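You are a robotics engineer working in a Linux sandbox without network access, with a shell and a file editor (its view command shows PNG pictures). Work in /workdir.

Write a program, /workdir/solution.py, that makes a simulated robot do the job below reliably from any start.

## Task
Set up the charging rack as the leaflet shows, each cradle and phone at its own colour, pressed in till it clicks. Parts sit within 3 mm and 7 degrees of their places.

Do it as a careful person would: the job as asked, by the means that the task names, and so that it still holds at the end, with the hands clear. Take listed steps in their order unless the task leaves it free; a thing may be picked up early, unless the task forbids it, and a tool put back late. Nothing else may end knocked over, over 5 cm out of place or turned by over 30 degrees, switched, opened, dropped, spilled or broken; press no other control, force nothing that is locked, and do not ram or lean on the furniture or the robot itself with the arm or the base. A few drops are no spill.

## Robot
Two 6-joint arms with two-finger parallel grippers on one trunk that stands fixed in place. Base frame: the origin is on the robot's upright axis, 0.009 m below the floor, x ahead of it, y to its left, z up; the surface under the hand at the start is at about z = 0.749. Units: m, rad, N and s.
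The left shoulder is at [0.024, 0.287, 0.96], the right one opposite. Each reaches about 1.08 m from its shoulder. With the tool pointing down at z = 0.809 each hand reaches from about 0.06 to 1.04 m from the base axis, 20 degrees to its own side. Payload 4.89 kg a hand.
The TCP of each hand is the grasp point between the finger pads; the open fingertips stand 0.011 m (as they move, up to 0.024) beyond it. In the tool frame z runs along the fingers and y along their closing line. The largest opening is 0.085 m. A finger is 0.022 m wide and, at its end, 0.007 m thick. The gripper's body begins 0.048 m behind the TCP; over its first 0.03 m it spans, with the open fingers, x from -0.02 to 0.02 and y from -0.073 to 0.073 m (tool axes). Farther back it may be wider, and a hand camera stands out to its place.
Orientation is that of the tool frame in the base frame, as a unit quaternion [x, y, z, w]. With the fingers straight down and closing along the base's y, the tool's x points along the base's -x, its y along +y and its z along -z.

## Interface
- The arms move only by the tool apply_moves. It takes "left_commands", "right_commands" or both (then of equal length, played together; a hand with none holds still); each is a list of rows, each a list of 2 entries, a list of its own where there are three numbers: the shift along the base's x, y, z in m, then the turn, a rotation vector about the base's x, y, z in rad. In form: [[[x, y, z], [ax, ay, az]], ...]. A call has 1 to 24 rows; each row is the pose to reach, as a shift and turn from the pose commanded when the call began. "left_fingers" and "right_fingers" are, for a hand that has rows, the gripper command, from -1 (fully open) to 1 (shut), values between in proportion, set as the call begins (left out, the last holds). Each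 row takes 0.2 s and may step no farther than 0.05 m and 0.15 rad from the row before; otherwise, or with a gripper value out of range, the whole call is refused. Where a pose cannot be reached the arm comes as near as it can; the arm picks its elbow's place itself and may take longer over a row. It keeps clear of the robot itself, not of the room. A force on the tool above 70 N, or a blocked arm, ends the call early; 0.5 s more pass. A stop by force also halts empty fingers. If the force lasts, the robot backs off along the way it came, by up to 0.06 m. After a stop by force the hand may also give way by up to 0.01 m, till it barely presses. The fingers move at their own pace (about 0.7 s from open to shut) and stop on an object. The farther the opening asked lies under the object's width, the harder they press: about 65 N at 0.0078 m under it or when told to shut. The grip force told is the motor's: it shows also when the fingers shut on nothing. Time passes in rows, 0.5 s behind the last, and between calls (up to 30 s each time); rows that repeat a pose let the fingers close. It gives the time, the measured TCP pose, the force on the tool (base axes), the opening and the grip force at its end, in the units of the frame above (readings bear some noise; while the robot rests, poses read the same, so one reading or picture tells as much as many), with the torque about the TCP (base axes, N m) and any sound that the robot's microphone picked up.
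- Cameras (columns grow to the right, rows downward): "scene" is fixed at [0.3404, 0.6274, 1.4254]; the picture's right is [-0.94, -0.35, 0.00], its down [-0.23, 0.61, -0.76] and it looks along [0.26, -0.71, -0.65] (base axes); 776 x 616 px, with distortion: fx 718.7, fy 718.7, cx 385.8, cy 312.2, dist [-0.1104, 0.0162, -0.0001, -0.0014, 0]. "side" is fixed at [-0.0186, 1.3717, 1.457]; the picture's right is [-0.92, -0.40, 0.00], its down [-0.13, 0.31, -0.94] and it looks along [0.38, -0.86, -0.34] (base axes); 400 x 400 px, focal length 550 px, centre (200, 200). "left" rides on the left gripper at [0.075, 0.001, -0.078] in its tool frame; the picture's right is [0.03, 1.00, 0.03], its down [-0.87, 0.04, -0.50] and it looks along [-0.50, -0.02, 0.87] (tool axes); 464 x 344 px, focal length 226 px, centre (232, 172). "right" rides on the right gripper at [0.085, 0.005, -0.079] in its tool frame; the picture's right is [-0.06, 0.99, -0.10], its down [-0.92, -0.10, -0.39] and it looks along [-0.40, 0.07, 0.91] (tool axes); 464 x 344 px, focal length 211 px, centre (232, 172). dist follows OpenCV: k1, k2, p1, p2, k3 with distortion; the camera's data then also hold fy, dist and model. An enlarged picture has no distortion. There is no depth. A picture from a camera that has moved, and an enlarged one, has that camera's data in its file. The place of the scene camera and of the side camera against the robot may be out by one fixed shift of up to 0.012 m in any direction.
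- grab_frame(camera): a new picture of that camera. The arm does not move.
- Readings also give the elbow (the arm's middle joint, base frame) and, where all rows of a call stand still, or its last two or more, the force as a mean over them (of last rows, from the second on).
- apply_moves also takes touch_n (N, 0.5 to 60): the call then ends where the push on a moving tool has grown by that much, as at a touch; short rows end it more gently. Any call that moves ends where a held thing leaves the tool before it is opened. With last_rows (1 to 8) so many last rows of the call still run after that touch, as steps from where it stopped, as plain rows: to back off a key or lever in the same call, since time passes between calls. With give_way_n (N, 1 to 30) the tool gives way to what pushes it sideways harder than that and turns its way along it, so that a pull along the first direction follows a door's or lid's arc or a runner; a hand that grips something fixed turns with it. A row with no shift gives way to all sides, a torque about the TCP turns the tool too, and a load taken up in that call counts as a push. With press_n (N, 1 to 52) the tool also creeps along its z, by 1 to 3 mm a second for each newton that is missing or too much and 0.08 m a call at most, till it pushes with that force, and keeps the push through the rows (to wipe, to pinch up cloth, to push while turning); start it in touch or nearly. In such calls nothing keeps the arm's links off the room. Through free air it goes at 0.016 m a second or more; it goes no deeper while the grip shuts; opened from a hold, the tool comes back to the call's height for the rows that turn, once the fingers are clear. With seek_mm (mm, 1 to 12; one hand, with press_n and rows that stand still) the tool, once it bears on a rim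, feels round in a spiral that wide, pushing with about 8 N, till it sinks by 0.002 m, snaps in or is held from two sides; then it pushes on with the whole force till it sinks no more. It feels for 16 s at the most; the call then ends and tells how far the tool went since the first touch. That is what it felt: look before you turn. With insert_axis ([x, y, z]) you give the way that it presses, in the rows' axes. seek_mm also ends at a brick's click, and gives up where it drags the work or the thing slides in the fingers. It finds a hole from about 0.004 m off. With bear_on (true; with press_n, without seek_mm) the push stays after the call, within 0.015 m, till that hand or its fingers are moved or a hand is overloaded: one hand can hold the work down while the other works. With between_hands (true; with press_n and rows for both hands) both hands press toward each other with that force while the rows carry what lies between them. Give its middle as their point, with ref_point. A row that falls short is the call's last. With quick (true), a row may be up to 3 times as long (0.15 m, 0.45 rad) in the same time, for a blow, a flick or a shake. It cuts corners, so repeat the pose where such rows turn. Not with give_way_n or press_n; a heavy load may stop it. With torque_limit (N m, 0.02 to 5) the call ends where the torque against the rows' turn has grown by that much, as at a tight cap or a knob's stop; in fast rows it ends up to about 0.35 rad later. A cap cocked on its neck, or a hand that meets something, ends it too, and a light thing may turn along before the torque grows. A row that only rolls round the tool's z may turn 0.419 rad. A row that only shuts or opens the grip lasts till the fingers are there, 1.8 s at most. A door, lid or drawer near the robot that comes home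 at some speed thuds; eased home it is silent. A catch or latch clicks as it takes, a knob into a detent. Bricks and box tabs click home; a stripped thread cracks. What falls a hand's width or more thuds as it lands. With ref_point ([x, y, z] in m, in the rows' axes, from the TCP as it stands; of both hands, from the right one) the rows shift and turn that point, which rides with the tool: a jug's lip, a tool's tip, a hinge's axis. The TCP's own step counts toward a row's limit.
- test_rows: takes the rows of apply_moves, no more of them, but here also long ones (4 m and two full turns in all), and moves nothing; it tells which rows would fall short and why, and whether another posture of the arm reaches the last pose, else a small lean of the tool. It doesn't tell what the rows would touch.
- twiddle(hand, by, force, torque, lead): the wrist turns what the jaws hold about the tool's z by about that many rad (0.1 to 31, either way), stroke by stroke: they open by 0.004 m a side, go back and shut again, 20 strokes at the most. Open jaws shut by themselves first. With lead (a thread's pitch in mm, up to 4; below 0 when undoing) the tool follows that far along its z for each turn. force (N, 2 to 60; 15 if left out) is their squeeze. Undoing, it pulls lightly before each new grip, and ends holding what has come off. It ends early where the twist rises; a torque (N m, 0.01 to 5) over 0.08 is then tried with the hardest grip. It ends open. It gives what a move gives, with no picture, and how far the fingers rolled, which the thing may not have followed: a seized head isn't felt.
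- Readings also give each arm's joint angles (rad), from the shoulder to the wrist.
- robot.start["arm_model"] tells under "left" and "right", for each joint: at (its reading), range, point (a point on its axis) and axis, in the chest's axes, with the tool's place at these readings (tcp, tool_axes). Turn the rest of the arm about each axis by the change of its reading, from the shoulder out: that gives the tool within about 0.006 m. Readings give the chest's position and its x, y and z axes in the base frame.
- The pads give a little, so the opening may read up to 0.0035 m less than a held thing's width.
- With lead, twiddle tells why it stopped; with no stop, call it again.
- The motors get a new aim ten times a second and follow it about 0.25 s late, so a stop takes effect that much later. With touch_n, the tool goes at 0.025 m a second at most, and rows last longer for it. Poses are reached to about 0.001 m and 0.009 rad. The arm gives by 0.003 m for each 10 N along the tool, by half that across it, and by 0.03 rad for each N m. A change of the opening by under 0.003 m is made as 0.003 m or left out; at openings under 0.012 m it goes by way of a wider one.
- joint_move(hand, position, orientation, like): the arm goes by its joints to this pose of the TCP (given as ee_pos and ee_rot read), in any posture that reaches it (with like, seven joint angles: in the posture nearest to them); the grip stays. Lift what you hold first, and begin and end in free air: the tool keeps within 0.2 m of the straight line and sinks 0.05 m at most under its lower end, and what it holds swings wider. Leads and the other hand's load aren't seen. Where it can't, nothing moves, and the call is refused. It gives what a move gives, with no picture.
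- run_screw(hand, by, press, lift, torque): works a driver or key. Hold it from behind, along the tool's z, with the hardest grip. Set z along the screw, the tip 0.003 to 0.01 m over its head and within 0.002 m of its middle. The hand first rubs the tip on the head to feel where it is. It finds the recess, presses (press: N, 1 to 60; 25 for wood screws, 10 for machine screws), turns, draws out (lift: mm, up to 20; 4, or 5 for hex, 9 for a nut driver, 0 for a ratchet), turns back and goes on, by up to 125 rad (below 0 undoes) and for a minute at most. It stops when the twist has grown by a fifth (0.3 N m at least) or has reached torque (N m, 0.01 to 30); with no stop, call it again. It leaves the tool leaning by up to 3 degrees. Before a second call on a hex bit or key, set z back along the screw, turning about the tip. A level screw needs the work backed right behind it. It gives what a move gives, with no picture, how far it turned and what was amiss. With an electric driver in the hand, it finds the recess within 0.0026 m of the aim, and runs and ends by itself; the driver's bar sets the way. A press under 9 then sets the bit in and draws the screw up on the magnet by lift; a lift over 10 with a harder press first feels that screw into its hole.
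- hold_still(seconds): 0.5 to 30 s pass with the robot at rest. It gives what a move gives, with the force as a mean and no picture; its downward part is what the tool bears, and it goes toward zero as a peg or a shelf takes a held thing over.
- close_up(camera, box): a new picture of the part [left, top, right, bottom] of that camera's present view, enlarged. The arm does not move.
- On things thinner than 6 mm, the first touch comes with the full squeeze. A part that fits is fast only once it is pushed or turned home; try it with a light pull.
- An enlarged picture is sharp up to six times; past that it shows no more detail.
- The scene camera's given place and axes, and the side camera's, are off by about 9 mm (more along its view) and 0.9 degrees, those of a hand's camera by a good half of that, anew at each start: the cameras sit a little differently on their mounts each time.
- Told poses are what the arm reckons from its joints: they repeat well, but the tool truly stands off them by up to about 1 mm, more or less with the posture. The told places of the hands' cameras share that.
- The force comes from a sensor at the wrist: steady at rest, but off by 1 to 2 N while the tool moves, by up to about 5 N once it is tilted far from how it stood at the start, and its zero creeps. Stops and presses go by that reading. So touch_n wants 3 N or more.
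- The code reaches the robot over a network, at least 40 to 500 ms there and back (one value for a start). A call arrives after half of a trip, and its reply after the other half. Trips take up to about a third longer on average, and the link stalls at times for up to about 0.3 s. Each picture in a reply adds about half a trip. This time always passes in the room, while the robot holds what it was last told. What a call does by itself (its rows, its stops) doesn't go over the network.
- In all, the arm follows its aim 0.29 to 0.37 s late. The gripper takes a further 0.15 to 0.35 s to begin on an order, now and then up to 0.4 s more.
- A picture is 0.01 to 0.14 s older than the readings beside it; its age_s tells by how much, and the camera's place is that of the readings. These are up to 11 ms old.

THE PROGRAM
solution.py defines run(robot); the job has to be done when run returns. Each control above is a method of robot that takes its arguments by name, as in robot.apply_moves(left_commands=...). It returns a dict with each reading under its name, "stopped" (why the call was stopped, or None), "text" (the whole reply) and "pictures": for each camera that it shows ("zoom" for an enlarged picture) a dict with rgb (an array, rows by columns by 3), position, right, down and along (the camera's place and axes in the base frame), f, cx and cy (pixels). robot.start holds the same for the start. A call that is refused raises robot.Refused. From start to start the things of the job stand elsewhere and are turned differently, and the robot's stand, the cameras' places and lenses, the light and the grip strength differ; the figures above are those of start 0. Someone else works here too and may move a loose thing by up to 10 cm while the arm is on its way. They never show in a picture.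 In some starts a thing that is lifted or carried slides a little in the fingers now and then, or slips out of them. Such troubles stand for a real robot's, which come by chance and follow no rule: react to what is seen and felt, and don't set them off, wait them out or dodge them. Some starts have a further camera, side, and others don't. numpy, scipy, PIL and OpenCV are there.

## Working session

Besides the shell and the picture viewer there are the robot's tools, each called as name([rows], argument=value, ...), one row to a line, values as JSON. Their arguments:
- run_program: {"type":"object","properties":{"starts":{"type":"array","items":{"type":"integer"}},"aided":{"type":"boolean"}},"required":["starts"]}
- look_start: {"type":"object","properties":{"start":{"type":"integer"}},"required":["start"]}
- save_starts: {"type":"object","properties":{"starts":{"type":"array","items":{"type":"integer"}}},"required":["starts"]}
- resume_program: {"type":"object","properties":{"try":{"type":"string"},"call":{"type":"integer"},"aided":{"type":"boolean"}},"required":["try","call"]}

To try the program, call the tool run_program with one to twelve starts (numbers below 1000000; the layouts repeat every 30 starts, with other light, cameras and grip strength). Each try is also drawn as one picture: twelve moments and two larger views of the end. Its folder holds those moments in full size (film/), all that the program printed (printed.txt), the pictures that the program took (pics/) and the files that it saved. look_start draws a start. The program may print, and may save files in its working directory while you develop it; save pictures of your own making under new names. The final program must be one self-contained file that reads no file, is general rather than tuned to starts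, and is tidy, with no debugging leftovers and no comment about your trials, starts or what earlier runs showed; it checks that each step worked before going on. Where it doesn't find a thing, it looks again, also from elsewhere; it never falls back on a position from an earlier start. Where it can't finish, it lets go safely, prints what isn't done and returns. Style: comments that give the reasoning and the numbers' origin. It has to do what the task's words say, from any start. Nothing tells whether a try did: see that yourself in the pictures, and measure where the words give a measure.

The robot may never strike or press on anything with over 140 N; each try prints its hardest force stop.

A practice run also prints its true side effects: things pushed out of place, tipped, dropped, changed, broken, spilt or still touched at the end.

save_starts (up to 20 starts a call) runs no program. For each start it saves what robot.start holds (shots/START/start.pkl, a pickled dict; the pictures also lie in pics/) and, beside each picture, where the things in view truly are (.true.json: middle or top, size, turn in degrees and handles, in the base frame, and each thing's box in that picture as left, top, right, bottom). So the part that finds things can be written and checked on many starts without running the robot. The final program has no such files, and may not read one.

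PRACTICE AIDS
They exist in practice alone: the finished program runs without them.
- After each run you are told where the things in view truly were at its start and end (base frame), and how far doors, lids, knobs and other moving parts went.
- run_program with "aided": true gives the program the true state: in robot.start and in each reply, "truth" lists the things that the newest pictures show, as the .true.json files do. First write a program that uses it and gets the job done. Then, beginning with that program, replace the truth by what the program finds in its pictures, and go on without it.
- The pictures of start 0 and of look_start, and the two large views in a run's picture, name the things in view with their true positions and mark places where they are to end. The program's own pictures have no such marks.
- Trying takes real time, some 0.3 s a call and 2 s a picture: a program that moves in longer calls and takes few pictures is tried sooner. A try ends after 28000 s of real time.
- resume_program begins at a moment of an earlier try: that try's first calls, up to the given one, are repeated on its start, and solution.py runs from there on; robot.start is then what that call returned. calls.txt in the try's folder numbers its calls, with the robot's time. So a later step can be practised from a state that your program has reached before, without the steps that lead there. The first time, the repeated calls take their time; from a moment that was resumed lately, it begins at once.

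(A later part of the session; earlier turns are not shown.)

```bash
cd /workdir && cat src/a_head.py src/b_arm.py
```

```text
"""Set up the charging rack in the leaflet's order: cradles, then dividers, then phones.

A seat catches a part from only about 1 mm off, while the cameras' told places are out by 5 to
12 mm. So each hand's camera is first calibrated on the rack's five colour labels. The parts are
then found by their outlines in many views. Each is looked at again just before it is taken, and is
measured in the fingers, against the rack, just before it goes in: the rack stands loose, and parts
may be moved, slide or fall. A fallen part is sought, picked up as it lies and, if need be, passed
from hand to hand till it is the right way up.

Poses are 4 x 4 matrices in the base frame. A box is a pose with half sizes. Units: m, rad and N.
"""
import collections
import contextlib
import functools
import itertools

import cv2
import numpy as np
from numpy.linalg import inv, norm
from scipy.linalg import block_diag
from scipy.optimize import least_squares
from scipy.spatial.transform import Rotation

UP = np.array([0.0, 0.0, 1.0])
QUARTER_TURNS = Rotation.create_group('O').as_matrix().round()  # the 24 ways to lay a box square
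RANDOM = np.random.default_rng(0)

# From the robot's description.
TOOL_DOWN = np.diag([-1.0, 1.0, -1.0])
FULL_OPENING = 0.085
HALF_PAD = 0.011
TABLE_GUESS = 0.749  # good to about 0.012: enough for a first look and for parking the hands

# The kit, as measured in rectified close-ups. All of it shares one scale factor, which differs by
# some percent from kit to kit and is read off the labels' spacing. The rack's frame has its origin
# on the mat under the rack's middle, x away from the labels and y to the left.
COUNT = {'cradle': 5, 'divider': 6, 'phone': 5}  # in the leaflet's order
PITCH = 0.048
RACK_SIZE = np.array([0.116, 0.267, 0.020])
LABEL_SIZE = np.array([0.011, 0.028])
LABEL_X = -0.0495
BAY_DEPTH = 0.008     # of the bays and the dividers' slots alike
POCKET_DEPTH = 0.012  # of a cradle's pocket
# A part's frame has x across its thickness (out of a phone's screen), y along it and z up.
PART_SIZE = {'cradle': (0.024, 0.080, 0.024), 'divider': (0.004, 0.080, 0.060),
             'phone': (0.009, 0.064, 0.132)}
DIVIDER_CUT = 0.008   # a divider's two upper corners are cut off
PHONE_CORNER = 0.009  # radius
BEVEL = {'cradle': 0.0012, 'divider': 0.0003, 'phone': 0.002}
LOOKS_SMALLER = 0.00025  # outlines in pictures lie so far inside what the fingers feel
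# The kit's mat: the middles of its three rows, where the parts are looked for first, and the pairs
# of clips along two of them (pitch, half their distance, half size).
ROWS = {'cradle': (-0.158, 0, 0), 'divider': (-0.075, 0.229, 0), 'phone': (-0.075, -0.229, 0)}
CLIPS = {'divider': (0.0455, 0.0355, (0.0065, 0.0095, 0.007)),
         'phone': (0.055, 0.029, (0.009, 0.0085, 0.008))}
TABLE_EDGE, MAT_EDGE = -0.265, 0.08  # x of the table's near edge and of the mat's far one


class Trouble(Exception):
    """A step did not work out."""


# ---------------------------------------------------------------------------------- geometry

def unit(vector):
    return vector / norm(vector, axis=-1, keepdims=True)


def turn(rotation_vector):
    return Rotation.from_rotvec(rotation_vector).as_matrix()


def turn_between(start, end):
    """The rotation vector, in base axes, that takes one pose's axes to another's."""
    return Rotation.from_matrix(end[..., :3, :3] @ start[:3, :3].T).as_rotvec()


def swing(start, end):
    """The rotation vector of the shortest turn from one direction to another."""
    axis = np.cross(start, end)
    return axis * np.arctan2(norm(axis), start @ end) / max(norm(axis), 1e-9)


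def make_pose(position, axes=np.eye(3)):
    pose = np.zeros(axes.shape[:-2] + (4, 4))
    pose[..., :3, :3], pose[..., :3, 3], pose[..., 3, 3] = axes, position, 1
    return pose


def nudge(steps):
    """Poses from six numbers each: a shift and a rotation vector."""
    return make_pose(steps[..., :3], turn(steps[..., 3:]))


def distance_and_angle(pose, other):
    return norm(pose[:3, 3] - other[:3, 3]), norm(turn_between(pose, other))


def shifted(pose, shift):
    pose = pose.copy()
    pose[..., :3, 3] += shift
    return pose


def transform(pose, points):
    """Points of any shape by one pose, or a list of points by each of many poses."""
    origin = pose[:3, 3] if pose.ndim == 2 else pose[:, None, :3, 3]
    return np.asarray(points) @ pose[..., :3, :3].swapaxes(-1, -2) + origin


def wrap(angle):
    return (angle + np.pi) % (2 * np.pi) - np.pi


def level_grid(pose, half_x, half_y, step):
    """Points that cover a rectangle in a pose's x-y plane, rows along x and columns along y."""
    rows, columns = (np.arange(-round(half / step), round(half / step) + 1) * step
                     for half in (half_x, half_y))
    return pose[:3, 3] + rows[:, None, None] * pose[:3, 0] + columns[:, None] * pose[:3, 1]


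def box_corners(pose, half):
    return transform(pose, np.array(list(itertools.product((-1, 1), repeat=3))) * half)


def box_gap(poses, half, other_pose, other_half):
    """How far a box, at each of many poses, at least stays from another; below 0 they overlap.

    By the separating axis theorem: the widest gap along the boxes' axes and their cross products.
    """
    local = inv(other_pose) @ poses
    own = local[:, :3, :3].swapaxes(1, 2)
    crossed = np.cross(own[:, :, None], np.eye(3)).reshape(-1, 9, 3)
    axes = unit(np.concatenate([own, np.broadcast_to(np.eye(3), own.shape), crossed + 1e-9], 1))
    apart = np.abs(axes @ local[:, :3, 3:])[..., 0]
    return (apart - np.abs(axes) @ other_half - np.abs(axes @ local[:, :3, :3]) @ half).max(1)


def clearance(tools, carried, obstacles):
    """For each tool pose, the least gap between boxes that ride on the tool and standing ones."""
    least = np.full(len(tools), 0.05)
    for pose, half in carried:
        poses = tools @ pose
        for other_pose, other_half in obstacles:
            beyond = np.abs(transform(inv(other_pose), poses[:, :3, 3])) - other_half
            near = norm(np.maximum(beyond, 0), axis=1) - norm(half) < least
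            if near.any():
                gap = box_gap(poses[near], half, other_pose, other_half)
                least[near] = np.minimum(least[near], gap)
    return least


def first_hit(eye, points, boxes):
    """At what share of the way from an eye to each point the ray first meets a box, else inf."""
    share = np.full(points.shape[:-1], np.inf)
    for pose, half in boxes:
        start, ray = transform(inv(pose), eye), (points - eye) @ pose[:3, :3] + 1e-12
        middle, spread = -start / ray, half / np.abs(ray)
        enter, leave = (middle - spread).max(-1), (middle + spread).min(-1)
        share = np.where((0 < enter) & (enter < leave), np.minimum(share, enter), share)
    return share


# ------------------------------------------------------------------------------------- robot

def tip_reach(opening):
    """How far the fingertips stand beyond the TCP. They swing on links of 0.057 m, which gives
    the described figures: 0.011 m open and 0.024 m shut."""
    return np.sqrt(0.057 ** 2 - (opening / 2 - 0.005) ** 2) - 0.0323


def told_pose(picture):
    axes = np.column_stack([picture['right'], picture['down'], picture['along']])
    return make_pose(picture['position'], Rotation.from_matrix(axes).as_matrix())


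Posture = collections.namedtuple('Posture', 'heading slack roll elbow_out housing')


class Arm:
    """One arm with its gripper and camera."""

    def __init__(self, robot, name):
        self.robot, self.name = robot, name
        self.side = 1 if name == 'left' else -1
        self.reading = robot.start
        self.sounds = []
        self.lens = robot.start['pictures'][name]
        self.mount = inv(self.tool) @ told_pose(self.lens)
        self.mount_error = np.eye(4)
        self.white = self.hues = None  # of the rack and its labels, as this camera shows them
        self.partner = None

        # Upper arm and forearm move in an upright plane; the wrist stands off it and ahead.
        model = robot.start['arm_model'][name]
        points, axes = np.array(model['point']), np.array(model['axis'])
        self.shoulder = points[0] + robot.start['chest position']
        self.length = sum(norm(np.cross(points[b] - points[a], axes[3])) for a, b in ((1, 3), (3, 4)))
        self.wrist_aside = abs((points[6] - points[0]) @ axes[3])
        self.wrist_ahead = abs((points[6] - points[5]) @ axes[5])
        self.hand_length = abs((model['tcp'] - points[5]) @ axes[6])
        self.roll_limit = model['range'][6][1]

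    @property
    def tool(self):
        return make_pose(self.reading[self.name + '_ee_pos'],
                         Rotation.from_quat(self.reading[self.name + '_ee_rot']).as_matrix())

    @property
    def opening(self):
        return self.reading[self.name + '_width']

    @property
    def force(self):
        return np.array(self.reading[self.name + '_force'])

    @property
    def clicked(self):
        """A latch snaps as it takes and pops as it lets go."""
        return [sound for sound in self.sounds if sound in ('snap', 'pop')][-1:] == ['snap']

    def boxes(self, opening, held=None):
        """The hand's shape in the tool frame, from pictures of it and from touching an edge with
        it. With a held width, the fingers' boxes take in their way there."""
        outer = opening / 2
        inner = outer if held is None else held / 2
        tip, root, widest = tip_reach(2 * inner), tip_reach(opening) - 0.038, 0.063 + 0.3 * outer
        finger = [(HALF_PAD, outer + 0.0075, root, tip),                     # pad
                  (0.0075, outer + 0.0142, root, tip - 0.006),               # its backing
                  (0.015, outer + 0.034, -0.048, tip - 0.038),               # knuckle
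                  (0.015, (outer + 0.034 + widest) / 2, -0.06, tip - 0.05)]  # outer link
        spans = [((-x, side * inner, back), (x, side * y, front))
                 for x, y, back, front in finger for side in (-1, 1)]
        lens = self.mount[:3, 3]
        spans += [((-0.02, -widest, -0.1), (0.02, widest, -0.048)),           # palm, drive links
                  ((-0.055, -0.04, -0.3), (0.04, 0.04, -0.082)),              # body and wrist
                  (lens - (0.045, 0.018, 0.04), lens + (0.015, 0.018, 0.0))]  # camera
        return [(make_pose(np.add(a, b) / 2), np.abs(np.subtract(b, a)) / 2) for a, b in spans]

    @property
    def standing_boxes(self):
        return [(self.tool @ pose, half) for pose, half in self.boxes(self.opening)]

    def posture(self, tool):
        """Closed-form inverse kinematics, as far as needed: the heading of the arm's plane, the
        length that upper arm and forearm have to spare, the last joint's roll, how far an elbow
        behind the shoulder swings outward, and the pose of the housing before the wrist."""
        fingers = tool[..., :3, 2]
        wrist = tool[..., :3, 3] - self.hand_length * fingers - self.shoulder
        heading = (np.arctan2(wrist[..., 1], wrist[..., 0]) + self.side * np.arcsin(
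            np.minimum(self.wrist_aside / norm(wrist[..., :2], axis=-1), 1)))
        normal = np.stack([-np.sin(heading), np.cos(heading), 0 * heading], -1)
        ahead = unit(np.cross(fingers, normal))
        span = wrist - self.wrist_ahead * ahead + self.side * self.wrist_aside * normal
        roll = np.arctan2(-(ahead * tool[..., :3, 1]).sum(-1), -(ahead * tool[..., :3, 0]).sum(-1))
        housing = make_pose(self.shoulder + span - self.side * self.wrist_aside / 2 * normal,
                            np.stack([ahead, normal, np.cross(ahead, normal)], -1))
        length = norm(span, axis=-1)
        rise = np.arcsin(span[..., 2] / length) + np.arccos(np.minimum(length / self.length, 1))
        elbow_out = self.side * np.sin(heading) * np.minimum(np.cos(rise), 0) * self.length / 2
        return Posture(heading, self.length - length, roll, elbow_out, housing)

    def reaches(self, tool, spare=0.006):
        """With 0.006 m to spare the elbow is still bent by 0.24 rad and follows well. A wall may
        stand within 0.1 m of the shoulder, so the elbow is kept in."""
        _, slack, roll, elbow_out, _ = self.posture(tool)
        return ((slack > spare) & (slack < 0.6) & (np.abs(roll) < self.roll_limit - 0.1)
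                & (elbow_out < 0.05))

    def wrist_room(self, tools, obstacles):
        """How far the housing before the wrist stays from things."""
        housing = np.eye(4), np.array([0.055, 0.115, 0.045])
        return clearance(self.posture(tools).housing, [housing], obstacles)

    def lean_and_yaw(self, tool):
        """A pose's turn as a lean from the vertical and a yaw, the yaw counted so that going
        from one to another never passes the wrist's stop."""
        lean = swing(-UP, tool[:3, 2])
        level = turn(-lean) @ tool[:3, :3]
        posture = self.posture(tool)
        yaw, about = np.arctan2(-level[1, 0], -level[0, 0]), posture.heading + posture.roll
        return np.append(lean, about + wrap(yaw - about))

    def between(self, start, end, shares):
        """Poses at these shares of the way from one pose to another."""
        first, last = (np.append(p[:3, 3], self.lean_and_yaw(p)) for p in (start, end))
        steps = first + np.outer(shares, last - first)
        return make_pose(steps[:, :3], turn(steps[:, 3:6]) @ turn(steps[:, 6:] * UP) @ TOOL_DOWN)

    def send(self, rows, **options):
        try:
            self.reading = self.robot.apply_moves(**{self.name + '_commands': rows}, **options)
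        except self.robot.Refused as refusal:
            raise Trouble(refusal) from refusal
        if 'heard' in self.reading:
            self.sounds += str(self.reading['heard']).replace(',', ' ').split()
        return self.reading['stopped']

    def follow(self, poses, **options):
        """Play poses as rows; gives the reason of a stop, or None. Rows count from the measured
        pose, so that each move also takes out what the one before fell short by."""
        origin = self.tool
        for chunk in np.array_split(poses, -(-len(poses) // 24)):
            rows = [[(p[:3, 3] - origin[:3, 3]).tolist(), turn_between(origin, p).tolist()]
                    for p in chunk]
            stopped = self.send(rows, **options)
            if stopped:
                return stopped
            origin = chunk[-1]
        return None

    def move(self, *waypoints, pace=1.0, rest=0):
        """Go through free air, easing in and out at each waypoint. Easing makes the longest row
        1.5 times the mean, which at full pace stays under the limits of 0.05 m and 0.15 rad.
        Downward, where things stand, it goes slower."""
        poses = [self.tool]
        for end in waypoints:
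            change = self.lean_and_yaw(end) - self.lean_and_yaw(poses[-1])
            shift = end[:3, 3] - poses[-1][:3, 3]
            angle = norm(change[:3]) + abs(change[3])
            rows = max(norm(shift) / 0.032, -shift[2] / 0.02, angle / 0.095)
            shares = np.linspace(0, 1, int(rows / pace) + 2)[1:]
            poses.extend(self.between(poses[-1], end, shares ** 2 * (3 - 2 * shares)))
        stopped = self.follow(np.array(poses[1:] + poses[-1:] * rest))
        if stopped:
            raise Trouble(stopped)

    def feel(self, end, force, step=0.002):
        """Go slowly towards a pose; tells whether something ended the way early."""
        distance, angle = distance_and_angle(self.tool, end)
        shares = np.linspace(0, 1, int(max(distance / step, angle / 0.05)) + 2)[1:]
        return self.follow(self.between(self.tool, end, shares), touch_n=force) is not None

    def press(self, most, way):
        """Push down in steps of about 5 N till a click, the most force or the end of the way, then
        take the load off. The arm gives by 0.0003 m a newton along the tool and by half that across
        it, so each step also eases what sideways force there is beyond the sensor's 1.5 N of error."""
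        start, idle, sent = self.tool[:3, 3], self.force, np.zeros(3)
        for _ in range(20):
            load = self.force - idle
            if self.clicked or load[2] > most or start[2] - self.tool[2, 3] > way:
                break
            step = 0.00015 * (load - load.clip(-1.5, 1.5)) * (1, 1, 0) - 0.0023 * UP
            if self.send([[(share * step).tolist(), [0, 0, 0]] for share in (0.5, 1)]):
                return  # a stop takes the load off by itself
            sent += step
        back = self.tool[:3, 3] - start - sent
        debug('  pressed', self.force - idle, (self.tool[:3, 3] - start) * 1000, sent * 1000, self.sounds)
        self.send([[(share * back).tolist(), [0, 0, 0]] for share in (0.3, 0.6, 0.9)])

    def back_off(self, shift):
        """Take the empty hand away. Leaving a thing that both fingers touched stops a move once."""
        end = shifted(self.tool, shift)
        try:
            self.move(end, pace=0.4)
        except Trouble:
            self.move(end, pace=0.4)

    def grip(self, opening):
        command = float(np.clip(1 - 2 * opening / FULL_OPENING, -1, 1))
        self.send([[[0, 0, 0], [0, 0, 0]]] * 3, **{self.name + '_fingers': command})

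    def within_reach(self, tool):
        """The pose, drawn towards the shoulder as far as it takes to reach it."""
        inward = unit((self.shoulder - tool[:3, 3]) * (1, 1, 0))
        for _ in range(60):
            if self.posture(tool).slack > 0.004:
                break
            tool = shifted(tool, 0.005 * inward)
        return tool

    def travel(self, end, height, **options):
        """Go to a pose with the TCP no lower than a height on the level part of the way."""
        ends = [self.within_reach(shifted(p, (height - p[2, 3]) * UP))
                for p in (self.tool, end) if p[2, 3] < height - 0.002]
        self.move(*ends, end, **options)

    def viewing_pose(self, target, eye, yaw):
        """A tool pose that has the camera at or near an eye point, looking at a target.

        The part of the picture that the fingers leave free has its middle about 0.26 rad from the
        tool's z, so that ray is aimed. The roll about it is the reachable one nearest to the yaw.
        Where none will do, the eye retreats towards the middle of the arm's reach.
        """
        rolls = np.linspace(-np.pi, np.pi, 72, endpoint=False)
        inward = (self.shoulder - eye) * (1, 1, 0)
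        for retreat in np.arange(0, 0.5, 0.02):
            place = eye + retreat * unit(inward) * np.sign(norm(inward) - 0.6)
            ray = unit(target - place)
            across = unit(np.cross(ray, -turn(yaw * UP)[:, 0]))
            axes = (turn(rolls[:, None] * ray) @ np.column_stack([np.cross(across, ray), across, ray])
                    @ turn([0, 0.26, 0]))
            tools = make_pose(place - axes @ self.mount[:3, 3], axes)
            cost = np.where(self.reaches(tools, 0.01), np.abs(rolls), np.inf)
            if cost.min() < 0.3 + 5 * retreat:
                return tools[cost.argmin()]
        raise Trouble('the %s camera cannot be brought to bear' % self.name)

    def picture(self, points):
        """A view from this hand's camera, enlarged so that it just holds the points. Even a whole
        one is taken as a close-up, since those have a colour cast of their own."""
        whole = View(self, self.lens, told=self.tool @ self.mount)
        pixels, size = whole.project(points), np.array(whole.rgb.shape[1::-1])
        share = np.clip((np.ptp(pixels, axis=0) / size).max(), 0.25, 0.98)
        corner = np.clip((pixels.min(0) + pixels.max(0) - share * size) / 2, 0, (1 - share) * size)
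        box = [int(v) for v in (*corner, *(corner + share * size))]
        return View(self, self.robot.close_up(camera=self.name, box=box)['pictures']['zoom'])
```

```bash
cd /workdir && cat src/c_view.py src/d_rack.py src/e_part.py
```

```text
# ---------------------------------------------------------------------------------- pictures

def ramp(value, zero_at, one_at):
    return np.clip((value - zero_at) / (one_at - zero_at), 0, 1)


def chroma(rgb):
    """A colour as a complex number: its angle is the hue, its size how far it is from grey."""
    return rgb @ np.exp(2j * np.pi * np.arange(3) / 3).astype(np.complex64)


class View:
    """A picture from a hand's camera, with where it was taken from and where the hands stood."""

    def __init__(self, arm, picture, told=None):
        self.arm = arm
        self.hands = arm.standing_boxes + arm.partner.standing_boxes
        self.rgb = picture['rgb'].astype(np.float32)
        self.focal = picture['f']
        self.centre = np.array([picture['cx'], picture['cy']]) - 0.5  # pixel centres at integers
        self.told = told_pose(picture) if told is None else told

    @property
    def pose(self):
        return self.told @ self.arm.mount_error

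    def carry(self, change):
        """Take the view along with a held thing that it shows."""
        self.told = change @ self.told
        self.hands = [(change @ pose, half) for pose, half in self.hands]

    def project(self, points):
        local = transform(inv(self.pose), points)
        return self.centre + self.focal * local[..., :2] / np.maximum(local[..., 2:], 0.005)

    def sample(self, image, points, outside=0.0):
        """An image of this view's size, read where a two-dimensional array of points appears."""
        return cv2.remap(image, self.project(points).astype(np.float32), None, cv2.INTER_LINEAR,
                         borderMode=cv2.BORDER_CONSTANT, borderValue=(outside,) * 4)

    def hull_mask(self, points):
        hull = cv2.convexHull(np.int32(self.project(points).reshape(-1, 2) + 0.5))
        return cv2.fillConvexPoly(np.zeros(self.rgb.shape[:2], np.uint8), hull, 1) > 0

    def box_mask(self, boxes):
        """The pixels that show any of some boxes in front of the camera."""
        mask = np.zeros(self.rgb.shape[:2], bool)
        for pose, half in boxes:
            mask |= self.hull_mask(box_corners(pose, half + 0.0005))
        return mask

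    def traced_mask(self, boxes):
        """The same, more coarsely, for boxes that may reach behind the camera."""
        height, width = self.rgb.shape[:2]
        pixels = np.dstack(np.meshgrid(np.arange(1.5, width, 4), np.arange(1.5, height, 4)))
        rays = np.dstack([(pixels - self.centre) / self.focal, np.ones(pixels.shape[:2])])
        grown = [(pose, half + 0.001) for pose, half in boxes]
        hit = np.isfinite(first_hit(self.pose[:3, 3], transform(self.pose, rays), grown))
        return cv2.resize(np.float32(hit), (width, height)) > 0.3

    def hand_mask(self):
        return self.traced_mask(self.hands)

    def balanced(self):
        """The colours scaled so that the rack's white reads 1. The exposure changes with every
        picture and is read off the teal mat, whose green is half as bright as that white."""
        rgb = cv2.GaussianBlur(self.rgb, (0, 0), 0.8) / self.arm.white
        teal = (rgb[..., 1:].min(2) > 1.35 * rgb[..., 0]) & (rgb[..., 1] > 0.15)
        return rgb * (0.48 / np.percentile(rgb[teal, 1], 70) if teal.mean() > 0.02 else 1)

    def likeness(self, colour):
        """How much each pixel looks like a label's colour, or like the dividers' dark grey for
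        None: 0 to 1, or NaN where a hand is in the way."""
        rgb = self.balanced
        tint, value = chroma(rgb), rgb.max(2)
        if colour is None:
            like = ramp(np.abs(tint), 0.17, 0.04) * ramp(value, 0.75, 0.35)
        else:
            # The nearest hue wins. Besides the labels there is the mat's teal, at 187 degrees.
            off = np.abs(np.angle(tint[..., None] / np.append(self.arm.hues, np.exp(3.26j))))
            lead = np.delete(off, colour, 2).min(2) - off[..., colour]
            like = ramp(lead, -0.15, 0.15) * ramp(np.abs(tint) / (value + 0.1), 0.1, 0.25)
        return np.where(self.hand_mask, np.nan, like).astype(np.float32)


# ---------------------------------------------------------------------------------- the rack

def find_label_row(view, near):
    """The pose of the labels' row and their pitch, or None: five tinted patches on white, of the
    labels' size and evenly spaced, along the rack's near edge. The leaflet's are far smaller."""
    step, height = 0.001, near[2]
    grid = level_grid(make_pose(near), 0.3, 0.35, step)
    plan = cv2.GaussianBlur(view.sample(view.rgb, grid), (0, 0), 1)
    # Closing along a line that is longer than a label paints it over with the white beside it.
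    lines = [cv2.line(np.zeros((37, 37), np.uint8), tuple(18 + end), tuple(18 - end), 1)
             for end in np.int32(18 * turn(np.arange(6)[:, None] * np.pi / 6 * UP)[:, :2, 0])]
    white = np.max([cv2.morphologyEx(plan, cv2.MORPH_CLOSE, line) for line in lines], 0)
    tint = np.ptp(plan / (white + 5), axis=2) * (white.min(2) > 0.7 * white.max(2))
    for threshold in (0.2, 0.13, 0.28):  # pink, the palest label, has a tint of about 0.35
        tinted = cv2.morphologyEx(np.uint8(tint > threshold), cv2.MORPH_OPEN, np.ones((5, 5)))
        _, _, stats, centres = cv2.connectedComponentsWithStats(tinted)
        area = stats[:, cv2.CC_STAT_AREA] * step ** 2 / LABEL_SIZE.prod()
        spots = grid[0, 0, :2] + step * centres[(area > 0.4) & (area < 1.7), ::-1]
        for first, last in itertools.combinations(spots, 2):
            pitch = norm(last - first) / 4
            if not 0.8 < pitch / PITCH < 1.15:
                continue
            if norm(np.linspace(first, last, 5)[:, None] - spots, axis=2).min(1).max() < 0.003:
                left = np.append(unit(last - first), 0) * np.sign(last[1] - first[1])
                axes = np.column_stack([np.cross(left, UP), left, UP])
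                return make_pose([*(first + last) / 2, height], axes), pitch
    return None


def measure_label(view, pose, scale):
    """A label's middle, its colour and the white round it, from a guess within about 3 mm; None
    if it is not there whole. The middle is the centroid of its tint, which shadows hardly move."""
    size, step = LABEL_SIZE * scale, 0.00025
    patch = level_grid(np.eye(4), *(size / 2 + 0.002), step)  # the white rim is 0.0027 wide
    beyond = (np.abs(patch[..., :2]) - size / 2).max(2)
    for _ in range(4):
        image = view.sample(view.rgb, transform(pose, patch))
        colour, white = np.median(image[beyond < -0.003], 0), np.median(image[beyond > 0.001], 0)
        tint = colour - white * (colour @ white) / (white @ white + 1)
        if norm(tint) < 0.08 * norm(colour) + 1:
            return None
        cover = np.clip(2 * (image @ tint) / (tint @ tint) - 0.5, 0, 1)
        if not cover.any():
            return None
        shift = (patch * cover[..., None]).sum((0, 1)) / cover.sum()
        pose = pose @ make_pose(shift)
    whole = cover[beyond < -0.001].mean() > 0.93 and cover[beyond > 0.001].mean() < 0.1
    return (pose[:3, 3], colour, white) if whole and norm(shift) < 0.0002 else None


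class Rack:
    """The rack's pose and scale, and the seats in it."""

    def __init__(self, row, pitch):
        self.scale = pitch / PITCH
        self.pose = row @ make_pose(-self.scale * np.array([LABEL_X, 0, RACK_SIZE[2]]))

    @property
    def yaw(self):
        return np.arctan2(self.pose[1, 0], self.pose[0, 0])

    @property
    def box(self):
        half = self.scale * RACK_SIZE / 2
        return shifted(self.pose, half[2] * UP), half

    @property
    def labels(self):
        """The labels' middles, from right to left."""
        return self.point([[LABEL_X, (bay - 2) * PITCH, RACK_SIZE[2]] for bay in range(5)])

    def point(self, unscaled):
        return transform(self.pose, self.scale * np.asarray(unscaled))

    def seat(self, kind, index):
        """A seated part's pose, counting from the right. The leaflet has all screens face right."""
        foot = RACK_SIZE[2] - BAY_DEPTH
        if kind == 'phone':
            foot += PART_SIZE['cradle'][2] - POCKET_DEPTH
        y = (index - (2.5 if kind == 'divider' else 2)) * PITCH
        return make_pose(self.point([0, y, foot + PART_SIZE[kind][2] / 2]),
                         turn((self.yaw - np.pi / 2) * UP))

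    def measure(self, view):
        """What measure_label gives, by bay, for each label that a view shows whole."""
        found = {bay: measure_label(view, make_pose(middle, self.pose[:3, :3]), self.scale)
                 for bay, middle in enumerate(self.labels)}
        return {bay: label for bay, label in found.items() if label}

    def track(self, view):
        """Follow a small shift of the rack; tells whether enough labels were seen for that."""
        found = self.measure(view)
        if len(found) < 2:
            return False
        seen, known = np.array([label[0] for label in found.values()]), self.labels[list(found)]
        levers = known - known.mean(0)
        # The added 0.001 m^2 keeps the old yaw in part where only neighbouring labels show.
        spin = turn(UP * np.cross(levers, seen)[:, 2].sum() / ((levers ** 2).sum() + 0.001))
        change = make_pose(seen.mean(0) - spin @ known.mean(0), spin)
        if norm(transform(change, known) - seen, axis=1).max() > 0.001:
            return False
        self.pose = change @ self.pose
        return True

    def anchor(self, view):
        """Shift a view so that it agrees on the labels: the two arms differ by up to 0.0015 m."""
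        misses = [self.labels[bay] - label[0] for bay, label in self.measure(view).items()]
        if misses:
            view.carry(make_pose(np.mean(misses, 0)))


def calibrate(arm, sightings):
    """Fit the camera's true seat on the hand, and the rack, to the labels' pixels in many views,
    and note how that camera shows their colours. Gives the rack, or None if the fit is poor."""
    seen = [[found[bay] for _, _, found in sightings if bay in found] for bay in range(5)]
    if len(sightings) < 6 or not all(seen):
        return None
    guess = sightings[0][1]
    pixels = [(view, list(found), view.project([label[0] for label in found.values()]))
              for view, _, found in sightings]

    def apply(values):
        arm.mount_error = make_pose(values[:3], turn(values[3:6]))
        return Rack(make_pose(values[6:9], turn(values[9] * UP)), values[10])

    def misses(values):
        labels = apply(values).labels
        # The robot's description gives the mount's spread; a label's middle is good to about 0.15 px.
        prior = 0.15 * values[:6] / np.repeat([0.006, 0.01], 3)
        return np.concatenate([(view.project(labels[bays]) - spots).ravel()
                               for view, bays, spots in pixels] + [prior])

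    start = np.r_[np.zeros(6), guess.labels[2], guess.yaw, guess.scale * PITCH]
    fit = least_squares(misses, start, x_scale=0.001, loss='soft_l1', f_scale=0.3)
    if np.median(np.abs(fit.fun)) > 0.5:
        return None
    arm.white = np.median([white for bay in seen for _, _, white in bay], 0)
    arm.hues = np.array([chroma(np.median([colour / white for _, colour, white in bay], 0))
                         for bay in seen])
    return apply(fit.x)


# --------------------------------------------------------------------------------- the parts

class Part:
    """A cradle, divider or phone. Its colour is the index of the bay whose label it matches."""

    def __init__(self, kind, colour, scale):
        self.kind, self.colour, self.scale = kind, colour, scale
        self.half = scale * np.array(PART_SIZE[kind]) / 2
        self.bevel = BEVEL[kind]
        self.clicks = kind != 'divider'
        self.pose = None
        self.last_seen = None  # where to look for it while its pose is None
        self.place = None      # its seat's index, once it sits there
        self.latched = False
        self.troubles = 0

    def __str__(self):
        if self.colour is None:
            return self.kind
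        return '%s for bay %d from the right' % (self.kind, self.colour + 1)

    @property
    def box(self):
        return self.pose, self.half

    @property
    def done(self):
        return self.latched if self.clicks else self.place is not None

    def room(self, poses, obstacles):
        """The least gap between the part, at any of some poses, and some boxes."""
        return clearance(np.array(poses), [(np.eye(4), self.half)], obstacles).min()

    def lose(self):
        self.last_seen, self.pose, self.place = self.pose[:3, 3], None, None

    def shows_screen(self, eye):
        return (self.kind == 'phone' and self.pose is not None
                and unit(transform(inv(self.pose), eye))[0] > FACING)

    @property
    def flips(self):
        """The turns that leave its box as it is."""
        same = np.isclose(np.abs(QUARTER_TURNS) @ self.half, self.half).all(1)
        return make_pose(0, QUARTER_TURNS[same])

    @property
    def marks(self):
        """What tells those turns apart on a cradle or a phone: points in its plain colour, a darker
        point for each, the normal of their face, and by what factor they differ at least."""
        x, _, z = np.array(PART_SIZE[self.kind]) / 2
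        if self.kind == 'cradle':  # the rim and the pocket
            pairs = [((0.0085 * side, y, z), (0.001 * side, y, z))
                     for side in (-1, 1) for y in np.linspace(-0.027, 0.027, 6)]
            return *self.scale * np.swapaxes(pairs, 0, 1), UP, 1.3
        # The back against the camera on it, and against what is beside it.
        pairs = [((-x, y, 0.038), (-x, y, 0.051)) for y in np.linspace(-0.006, 0.009, 6)]
        pairs += [((-x, 0.022 * side, height), (-x, 0.05 * side, height))
                  for side in (-1, 1) for height in (-0.045, -0.02, 0.02, 0.045)]
        return *self.scale * np.swapaxes(pairs, 0, 1), np.array([-1, 0, 0]), 4.5

    def edges(self):
        """The edges of the prism that is left inside the bevel, in pieces of up to 0.008 m: each
        piece's middle, its run, and the normals of the two faces that meet there."""
        x, y, z = self.half - self.bevel
        if self.kind == 'cradle':
            profile = [(y, z), (-y, z), (-y, -z), (y, -z)]
        elif self.kind == 'divider':
            cut = self.scale * DIVIDER_CUT
            profile = [(y, z - cut), (y - cut, z), (cut - y, z), (-y, z - cut), (-y, -z), (y, -z)]
        else:
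            radius = self.scale * PHONE_CORNER - self.bevel
            angles = np.radians(np.add.outer([0, 90, 180, 270], [1, 30, 60, 89]).ravel())
            outward = np.column_stack([np.cos(angles), np.sin(angles)])
            profile = np.sign(outward) * (y - radius, z - radius) + radius * outward
        corners, across = np.insert(profile, 0, 0, axis=1), np.array([1.0, 0, 0])
        sides = np.roll(corners, -1, axis=0) - corners
        normals = unit(np.cross(sides, across))
        edges = []
        for k, corner in enumerate(corners):
            edges += [(corner + x * face, sides[k], face, normals[k]) for face in (across, -across)]
            edges.append((corner - x * across, 2 * x * across, normals[k - 1], normals[k]))
        pieces = [(start + (k + 0.5) * run / count, run / count, first, second)
                  for start, run, first, second in edges
                  for count in [int(norm(run) / 0.008) + 1] for k in range(count)]
        return np.array(pieces).swapaxes(0, 1)

    def outline(self, poses, eye):
        """The outline as an eye sees it at each of many poses, in the part's frame: each piece's
        middle, the way outward, and its length across the line of sight (0 if it isn't on the
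        outline, which it is where one of its faces looks at the eye and one away)."""
        middles, runs, first, second = self.edges
        rays = unit(middles - (eye - poses[:, None, :3, 3]) @ poses[:, :3, :3])
        on_outline = (rays * first).sum(2) * (rays * second).sum(2) < 0
        used = on_outline.any(0)
        outward = np.cross(runs[used], rays[:, used])
        length = norm(outward, axis=2) + 1e-12
        outward *= (np.sign((outward * (first + second)[used]).sum(2)) / length)[..., None]
        points = middles[used] + (self.bevel - LOOKS_SMALLER) * outward
        return points, outward, length * on_outline[:, used]
```

```bash
cd /workdir && cat src/f_find.py src/g_plan.py
```

```text
# How far a pose may be out, in the part's own frame: shifts, then turns.
STANDING = np.array([0.002, 0.003, 0.0001, 0.001, 0.001, 0.06])
TUMBLED = np.array([0.003, 0.003, 0.003, 0.08, 0.08, 0.08])
# The least score that counts as found: about half of what a part in plain view scores. A phone
# scores least, since its screen lacks its colour.
SCREEN, FACING = 0.8, 0.15
FOUND = {'cradle': 0.4, 'divider': 0.25, 'phone': 0.18}


class Match:
    """Fits a part's outline to some views."""

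    def __init__(self, part, views, rack, others, mat, screen_up=False):
        """Each view gets a fourth channel: how much it looks like the part. What could be mistaken
        for it is blanked out and, if its pose is roughly known, what stands before its edges. A
        phone's screen counts only where it is expected, as it looks the same on all of them."""
        self.part, self.views, self.mat = part, views, mat
        self.images, self.shines = [], []
        floor = mat @ make_pose((TABLE_EDGE - 1, 0, -0.01)), np.array([1, 2, 0.005])
        dark_things = [other.box for other in others if other.kind != 'cradle']
        twins = [other.box for other in others if other.colour == part.colour]
        for view in views:
            like = view.likeness(part.colour)
            if part.colour is None:
                like[view.box_mask(dark_things) | view.traced_mask([floor])] = np.nan
            else:
                like[view.box_mask(twins)] = np.nan
            if part.pose is not None:
                like[self.hidden(view, [rack.box] + [other.box for other in others])] = np.nan
            self.shines.append(np.float32(like * view.balanced.max(2) + 0.05))
            if screen_up or part.shows_screen(view.pose[:3, 3]):
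                dark = view.likeness(None)
                dark[(dark > 0.3) & (view.box_mask(dark_things) | view.traced_mask([floor]))] = np.nan
                like = np.maximum(like, SCREEN * dark)
            self.images.append(np.float32(np.dstack([view.balanced, like])))

    def hidden(self, view, boxes):
        """The pixels where any of some boxes stands before the part's edges."""
        marks, mask = transform(self.part.pose, self.part.edges[0]), view.box_mask([])
        for box in boxes:
            behind = marks[first_hit(view.pose[:3, 3], marks, [box]) < 1]
            if len(behind):
                mask |= view.box_mask([box]) & view.hull_mask(behind[:, None] + box_corners(np.eye(4), 0.005))
        return mask

    def likeness(self, points):
        """For each view, how much the points look like the part."""
        return np.array([view.sample(image[..., 3], points, np.nan)
                         for view, image in zip(self.views, self.images)])

    def score(self, poses, reach=0.002):
        """For each pose, how clearly the pictures change from part to something else along its
        outline, looking so far to either side: about 0 for nothing and 1 at best."""
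        total = weight = 0
        for view, image in zip(self.views, self.images):
            points, outward, length = self.part.outline(poses, view.pose[:3, 3])
            inner, outer = (view.sample(image, transform(poses, points + way * outward), np.nan)
                            for way in (-reach, reach))
            change = inner - outer
            contrast = np.tanh(norm(change[..., :3], axis=2) / 0.2)
            total += np.nansum(length * (change[..., 3] + inner[..., 3] * contrast) / 2, 1)
            # What is blanked out counts a quarter as much against a pose as what is out of view.
            weight += (length * np.where(np.isnan(change).sum(2) == 1, 0.25, 1)).sum(1)
        return total / weight

    def climb(self, poses, spread):
        """The best pose near any of many guesses: all climb a little, and ever fewer further."""
        scores = self.score(poses)
        for keep in (200, 100, 50, 25, 12, 6):
            poses = poses[np.argsort(-scores)[:keep]]
            sizes = np.linspace(0, 1, 800 // keep)[:, None] ** 0.5 * spread
            tries = poses[:, None] @ nudge(RANDOM.normal(0, sizes))
            scores = self.score(tries.reshape(-1, 4, 4)).reshape(len(poses), -1)
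            poses, scores = tries[np.arange(len(poses)), scores.argmax(1)], scores.max(1)
        return poses[scores.argmax()]

    def edge_offsets(self, view, image, pose, reach):
        """For each piece of the outline: how it moves outward with the pose, how far out the
        picture shows it, and how much that counts. Hues mix at an edge, so they are read 3 px off."""
        eye = view.pose[:3, 3]
        points, outward, length = (value[0] for value in self.part.outline(pose[None], eye))
        pixel = outward[:, None] * norm(pose[:3, 3] - eye) / min(view.focal, 600)
        offsets = np.linspace(-reach, reach, 41)
        spots = points[:, None] + offsets[:, None] * outward[:, None]
        inner, before, behind, outer = (view.sample(image, transform(pose, spots + k * pixel), np.nan)
                                        for k in (-3, -1, 1, 3))
        clear = np.nan_to_num(np.clip(inner[..., 3] - 0.7 * outer[..., 3], 0, 1))
        contrast = np.nan_to_num(norm((before - behind)[..., :3], axis=2))
        pieces, best = np.arange(len(points)), (clear * contrast).argmax(1)
        counts = length * (clear * np.tanh(contrast / 0.1))[pieces, best] * (0 < best) * (best < 40)
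        return np.hstack([outward, np.cross(points, outward)]), offsets[best], counts

    def settle(self, pose, guess, spread):
        """Fit a pose that is within about 2 mm to the edges, by robust least squares. It is drawn
        to the guess as the spread says. Each view as a whole may be 0.0004 m out, and each 0.04 m
        of edge another 0.00025 m."""
        count = len(self.views)
        prior = np.diag(1 / np.append(spread, [0.0004] * 3 * count))
        for reach in (0.003, 0.002, 0.0015):
            moves, offsets, counts = zip(*(self.edge_offsets(view, image, pose, reach)
                                           for view, image in zip(self.views, self.images)))
            slopes = np.hstack([np.vstack(moves), block_diag(*(move[:, :3] for move in moves))])
            offsets, counts = np.concatenate(offsets), np.concatenate(counts) / 0.04
            back = inv(pose) @ guess
            drawn = prior @ np.r_[back[:3, 3], turn_between(np.eye(4), back), np.zeros(3 * count)]
            step = np.zeros(len(prior))
            for tolerance in np.geomspace(reach, 0.0005, 6):
                misses = (offsets - slopes @ step) / tolerance
                weights = np.sqrt(counts / (1 + misses ** 2)) / 0.00025
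                step = np.linalg.lstsq(np.vstack([weights[:, None] * slopes, prior]),
                                       np.append(weights * offsets, drawn), rcond=None)[0]
            pose = pose @ nudge(step[:6])
        return self.score(pose[None], 0.0015)[0], pose

    def refine(self, guess, spread):
        """The best score and pose near a guess. A shadow's edge can be worth 0.04 more than the
        true one beside it, so it takes twice that to leave the edges nearest to the guess."""
        rough = self.climb(guess @ nudge(RANDOM.normal(size=(500, 6)) * spread), spread / 4)
        near, far = self.settle(guess, guess, spread), self.settle(rough, guess, spread)
        jump = distance_and_angle(near[1], far[1])[0] > 0.003
        return far if far[0] > near[0] + 0.08 * jump else near

    def at_rest(self, guess):
        """The best score and pose of a fallen part. Views from afar tell its tilt and height only
        roughly, so it is taken to lie square on the mat unless a leaning pose fits clearly better."""
        score, pose = self.refine(guess, TUMBLED)
        axis = np.abs(pose[2, :3]).argmax()
        upright, up = np.arange(3) == axis, np.sign(pose[2, axis]) * pose[:3, axis]
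        square = make_pose((*pose[:2, 3], self.mat[2, 3] + self.part.half[axis]),
                           turn(swing(up, UP)) @ pose[:3, :3])
        spread = np.append(np.where(upright, 0.001, 0.003), np.where(upright, 0.06, 0.001))
        square_score, square = self.refine(square, spread)
        return (square_score, square) if square_score > score - 0.03 else (score, pose)

    def way_round(self, pose):
        """Of the poses with the same box, the one that the pictures bear out. It takes clear signs
        to call another side its top."""
        flips = self.part.flips
        poses, merit = pose @ flips, 0.15 * flips[:, 2, 2] + 0.002 * flips[:, 0, 0]
        if self.part.kind == 'divider':  # its cut corners are worth 0.02 to 0.1 of score
            merit += 8 * self.score(poses, 0.001)
        else:
            plain, dark, normal, factor = self.part.marks
            for view, shine in zip(self.views, self.shines):
                eyes = (view.pose[:3, 3] - poses[:, None, :3, 3]) @ poses[:, :3, :3]
                shows = ramp(unit(eyes - plain) @ normal, 0.1, 0.6)
                ratio = np.divide(*(view.sample(shine, transform(poses, points), np.nan)
                                    for points in (plain, dark)))
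                # A mark that ought to show and doesn't counts against its pose.
                merit += np.nansum(shows * (ramp(ratio, 1, factor) - 0.35), 1) / len(plain)
        return poses[merit.argmax()]

    def search(self, centre, standing):
        """The best score and pose anywhere within 0.2 m of a spot on the mat. Guesses pin a point
        of the part's edges to a spot that looks like the part from all sides."""
        marks, height = self.part.edges[0], self.part.half[2]
        if standing:
            pins = marks[marks[:, 2] > marks[:, 2].max() - 0.0005] * (0, 1, 1)
            low = high = height + pins[0, 2]
            axes = turn(RANDOM.uniform(0, np.pi, (8000, 1)) * UP)
        else:
            pins, low, high = marks, 0, 0.08
            axes = Rotation.random(30000, RANDOM).as_matrix()
        spots = centre + RANDOM.uniform((-0.2, -0.2, low), (0.2, 0.2, high), (400, 400, 3))
        votes = np.nansum(self.likeness(spots) - 0.5, 0)
        # The leaflet's drawings have the parts' colours, so the search ends at the mat's far edge.
        votes[transform(inv(self.mat), spots)[..., 0] > MAT_EDGE] = -len(self.views)
        spots = RANDOM.choice(spots[votes >= votes.max() - 0.3 * abs(votes.max())], len(axes))
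        poses = make_pose(spots - (axes @ RANDOM.choice(pins, len(axes))[..., None])[..., 0], axes)
        poses = poses[poses[:, 2, 3] - np.abs(poses[:, 2, :3]) @ self.part.half > centre[2] - 0.012]
        like = self.likeness(transform(poses, marks[::len(marks) // 14]))
        votes = np.nan_to_num(like, nan=0.5).mean((0, 2))
        spread = STANDING if standing else TUMBLED
        rough = self.climb(poses[np.argsort(-votes)[:1500]], spread)
        return self.settle(rough, rough, spread)


# ---------------------------------------------------------------------------------- planning

# How deep the fingers should go: as far as the pads (0.038 m long) and the filled rack allow.
GRIP_DEPTH = {'cradle': 0.012, 'divider': 0.026, 'phone': 0.030}
LEAST_GAP = 0.0015    # parts are found to about 0.0007 m, and the tool gets there to 0.0005 m
WIDTH_SLACK = 0.0025  # the opening reads within 0.001 m of a held width; the thinnest is 0.004 m
# The play between each open finger and the part: within the rack, and in free air.
RELEASE_PLAY, TAKING_PLAY = 0.004, 0.008
TILTS = np.radians([0, 15, -15, 30, -30, 45, -45])  # of the hand, about its closing line
HOVER = 0.032  # over the seated pose; it leaves 0.02 m under a phone


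class Grasp:
    """How an arm holds a part. The hold is the tool's pose in the part's frame, and the goal the
    seated pose to which this hold can bring the part, if any."""

    def __init__(self, part, arm, hold, play=TAKING_PLAY, goal=None, cost=0):
        self.part, self.arm, self.hold = part, arm, hold
        self.play, self.goal, self.cost = play, goal, cost
        self.route = None
        self.axis = np.abs(hold[:3, 1]).argmax()  # of the part, along the closing line
        self.width = 2 * part.half[self.axis]

    def opening(self, play):
        return min(self.width + 2 * play, FULL_OPENING)

    def hand(self, play):
        return self.arm.boxes(self.opening(play), self.width)

    @property
    def load(self):
        return self.hand(0) + [(inv(self.hold), self.part.half)]

    @property
    def pinching(self):
        """Whether the fingertips have only a plate's thickness to hold on to."""
        return self.part.kind != 'cradle' and abs(self.hold[0, 2]) > 0.7

    def close(self):
        """0.009 m under the width gives the full force. The tips stretch out as they close, so
        they go no further, and only by steps where they may stand on something."""
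        for play in (0.0015, 0, -0.0045) if self.pinching else (-0.0045,):
            self.arm.grip(self.opening(play))

    def release(self, shift):
        self.arm.grip(self.opening(RELEASE_PLAY))
        self.arm.back_off(shift)

    @property
    def holding(self):
        return abs(self.arm.opening - self.width) < WIDTH_SLACK

    @property
    def held_pose(self):
        return self.arm.tool @ inv(self.hold)

    @property
    def spread(self):
        """How far the held part may be off: it can slide along the pads and turn about their
        closing line. Edges, unlike the wide faces, can also rock on the pads."""
        closing = np.arange(3) == self.axis
        return np.append(np.where(closing, 0.0003, 0.004),
                         np.where(closing, 0.04, 0.03 if self.axis else 0.004))


def holds_across(part, pose, axis):
    """Tool poses in the part's frame that come from above and close along one of its axes, each
    with a cost that grows as it leaves the best hold: square, in the middle and at full depth."""
    closing, holds, costs = np.eye(3)[axis], [], []
    for down in np.vstack([np.eye(3), -np.eye(3)]):
        if down @ closing or pose[2, :3] @ down > -0.35:
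            continue
        along = np.cross(closing, down)
        height, length = np.abs(down) @ part.half, np.abs(along) @ part.half
        if height > 0.008:
            depths = GRIP_DEPTH[part.kind] * np.array([1, 0.7, 0.45])
        else:  # it lies flat: past its underside if there is room, else just short of it
            depths = 2 * height + np.array([0.006, 0.002, -0.0008, -0.0018])
        for flip, tilt, offset, corner_depth in itertools.product(
                (1, -1), TILTS, (0, 0.2, -0.2, 0.4, -0.4, 0.6, -0.6), depths):
            fingers = np.cos(tilt) * down + np.sin(tilt) * along
            depth = corner_depth - HALF_PAD * abs(np.sin(tilt))  # a tilted pad's corner goes deeper
            if depth > 0.0015:
                tips = (depth - height) * down + (offset * length + depth / 2 * np.tan(tilt)) * along
                axes = np.column_stack([np.cross(flip * closing, fingers), flip * closing, fingers])
                holds.append(make_pose(tips - tip_reach(2 * part.half[axis]) * fingers, axes))
                costs.append(4 * tilt ** 2 + 2.5 * abs(offset) + 3 * (1 - corner_depth / depths[0]))
    return np.array(holds), np.array(costs)


def shortfall(value, enough):
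    """0 where a value is enough, rising to 1 where it is nothing."""
    return np.clip(1 - value / enough, 0, None)


def way_out(tool):
    """The way that open fingers leave a part by: along their pads, and as steeply up as may be."""
    return unit(UP - tool[..., 2, 1:2] * tool[..., :3, 1])


def strain(arm, tools, obstacles):
    """A cost that is infinite unless the arm gets to these poses from 0.04 m above."""
    raised = shifted(tools, 0.04 * UP)
    posture = arm.posture(raised)
    possible = (arm.reaches(tools) & arm.reaches(raised, 0.003) & (tools[:, 2, 2] < -0.6)
                & (arm.wrist_room(tools, obstacles) > 0.005))
    return np.where(possible, 1.5 * shortfall(posture.slack, 0.04) + 0.1 * np.abs(posture.roll), np.inf)


def seating_cost(arm, hand, tools, obstacles):
    """The cost of letting a part go at these tool poses. From the robot's side, the hand's camera
    sees the labels best."""
    cost = strain(arm, tools, obstacles) + 0.5 * tools[:, 0, 0]
    usable = np.flatnonzero(np.isfinite(cost))
    cost[usable[clearance(tools[usable], hand(RELEASE_PLAY), obstacles) < LEAST_GAP]] = np.inf
    return cost


def grasps_for(part, pose, goals, arms, obstacles):
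    """The cheapest grasps, one for each arm, closing line and opening, that are clear and within
    reach at the part's pose and, if there are goals, at one of them. The first arm is preferred."""
    grasps = []
    for axis in range(3):
        if 2 * part.half[axis] > FULL_OPENING - 0.004 or abs(pose[2, axis]) > 0.72:
            continue
        holds, hold_costs = holds_across(part, pose, axis)
        for rank, arm in enumerate(arms):
            hand = Grasp(part, arm, holds[0]).hand
            seating = np.array([seating_cost(arm, hand, goal @ holds, obstacles) for goal in goals])
            # Wide faces square a part up between the pads; its ends do that less well.
            costs = (hold_costs + strain(arm, pose @ holds, obstacles) + rank + 1.5 * (axis == 1)
                     + (seating.min(0) if goals else 0))
            usable = np.flatnonzero(np.isfinite(costs))
            tools = pose @ holds[usable]
            for play in (0.005, 0.003):
                gap = np.min([clearance(shifted(tools, out * way_out(tools)), hand(play), obstacles)
                              for out in (0, 0.025, 0.05, 0.08)], 0)
                if (gap > LEAST_GAP).any():
                    cost = costs[usable] + 3 * shortfall(gap, 0.006) + 2 * shortfall(play, 0.005)
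                    best = np.where(gap > LEAST_GAP, cost, np.inf).argmin()
                    goal = goals[seating[:, usable[best]].argmin()] if goals else None
                    grasps.append(Grasp(part, arm, holds[usable[best]], play, goal, cost[best]))
    return grasps


def carry_route(grasp, end, obstacles):
    """Waypoints that lift a part and bring the tool to a pose, as low as leaves 0.02 m of room
    (the part may slide down in the fingers). Where the arm is too short to go over things, the
    part leaves its row, or enters the rack, sideways. Failing all, the roomiest route, or None."""
    arm, load, start = grasp.arm, grasp.load, grasp.part.pose @ grasp.hold
    sideways = [0.08 * turn(angle * UP)[:, 0] for angle in np.arange(8) * np.pi / 4]
    lifted = shifted(start, 0.035 * UP)
    from_front = -0.09 * np.sign(end[0, 0]) * unit(end[:3, 0] * (1, 1, 0))
    heights = end[2, 3] + 0.015 * np.arange(-15, 15)
    best_room, best_route = 0.006, None
    for exit_way, entry_way in itertools.product([None] + sideways, (None, from_front)):
        leave = [] if exit_way is None else [lifted, shifted(lifted, exit_way)]
        enter = [end] if entry_way is None else [shifted(end, entry_way), end]
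        for height in heights[heights >= min(lifted[2, 3], end[2, 3])]:
            level = [shifted(p, (height - p[2, 3]) * UP) for p in (([start] + leave)[-1], enter[0])]
            route = leave + level + enter
            route = [p for p, before in zip(route, [start] + route) if norm(p - before) > 1e-6]
            if not arm.reaches(np.array(route), 0.003).all():
                break
            legs = [arm.between(*ends, np.linspace(0, 1, 30))
                    for ends in (leave or level, level, (enter[0], end))]
            exit_room, room, entry_room = (clearance(leg, load, obstacles).min() for leg in legs)
            # A straight slide past neighbours needs only a quarter of the room; so does the wrist.
            room = min(room, 4 * min(exit_room, entry_room, arm.wrist_room(legs[1], obstacles).min()))
            if room > 0.02:
                return route
            if room > best_room:
                best_room, best_route = room, route
    return best_route


def passing_grasps(part, arm):
    """Grasps in free air that go 0.02 m over the middle of one of the part's sides: square ones
    first, then, on its wide faces, slanted ones."""
    grasps = []
    for tilt, axes in itertools.product((0, 0.5, -0.5), QUARTER_TURNS):
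        _, half_width, height = part.half @ np.abs(axes)
        if half_width + TAKING_PLAY < FULL_OPENING / 2 and (axes[0, 1] or not tilt):
            tips = make_pose((0.02 - height) * axes[:, 2], axes @ turn([0, tilt, 0]))
            grasps.append(Grasp(part, arm, tips @ make_pose(-tip_reach(2 * half_width) * UP)))
    return grasps


def meeting_pose(centre, given, taken):
    """The part's pose for a hand-over, at which each hand leans in from its own side. None unless
    both reach it and fit on the part at once, coming from 60 to 125 degrees apart."""
    def frame(down, across):
        return np.column_stack([down, across, np.cross(down, across)])

    first, second = given.hold[:3, 2], taken.hold[:3, 2]
    if not -0.58 < first @ second < 0.51:
        return None
    giving_hand = [(given.hold @ pose, half) for pose, half in given.hand(RELEASE_PLAY)]
    if clearance(taken.hold[None], taken.hand(TAKING_PLAY), giving_hand)[0] < 0.004:
        return None
    axes = frame(-UP, (0, -given.arm.side, 0)) @ frame(unit(first + second), unit(first - second)).T
    for yaw in (0, -0.3, 0.3):  # takes a wrist away from its stop
        pose = make_pose(centre, turn(yaw * UP) @ axes)
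        if given.arm.reaches(pose @ given.hold) and taken.arm.reaches(pose @ taken.hold):
            return pose
    return None


def next_grasp(centre, grasp, finals):
    """The other hand's grasp that begins the shortest chain of hand-overs to a final grasp."""
    def can_pass(given, taken):
        return given.arm is not taken.arm and meeting_pose(centre, given, taken) is not None

    spare = passing_grasps(grasp.part, grasp.arm) + passing_grasps(grasp.part, grasp.arm.partner)
    front = finals
    while front:
        for taken in front:
            if can_pass(grasp, taken):
                return taken
        front = [given for given in spare if any(can_pass(given, taken) for taken in front)]
        spare = [given for given in spare if given not in front]
    raise Trouble('the hands cannot pass it on')
```

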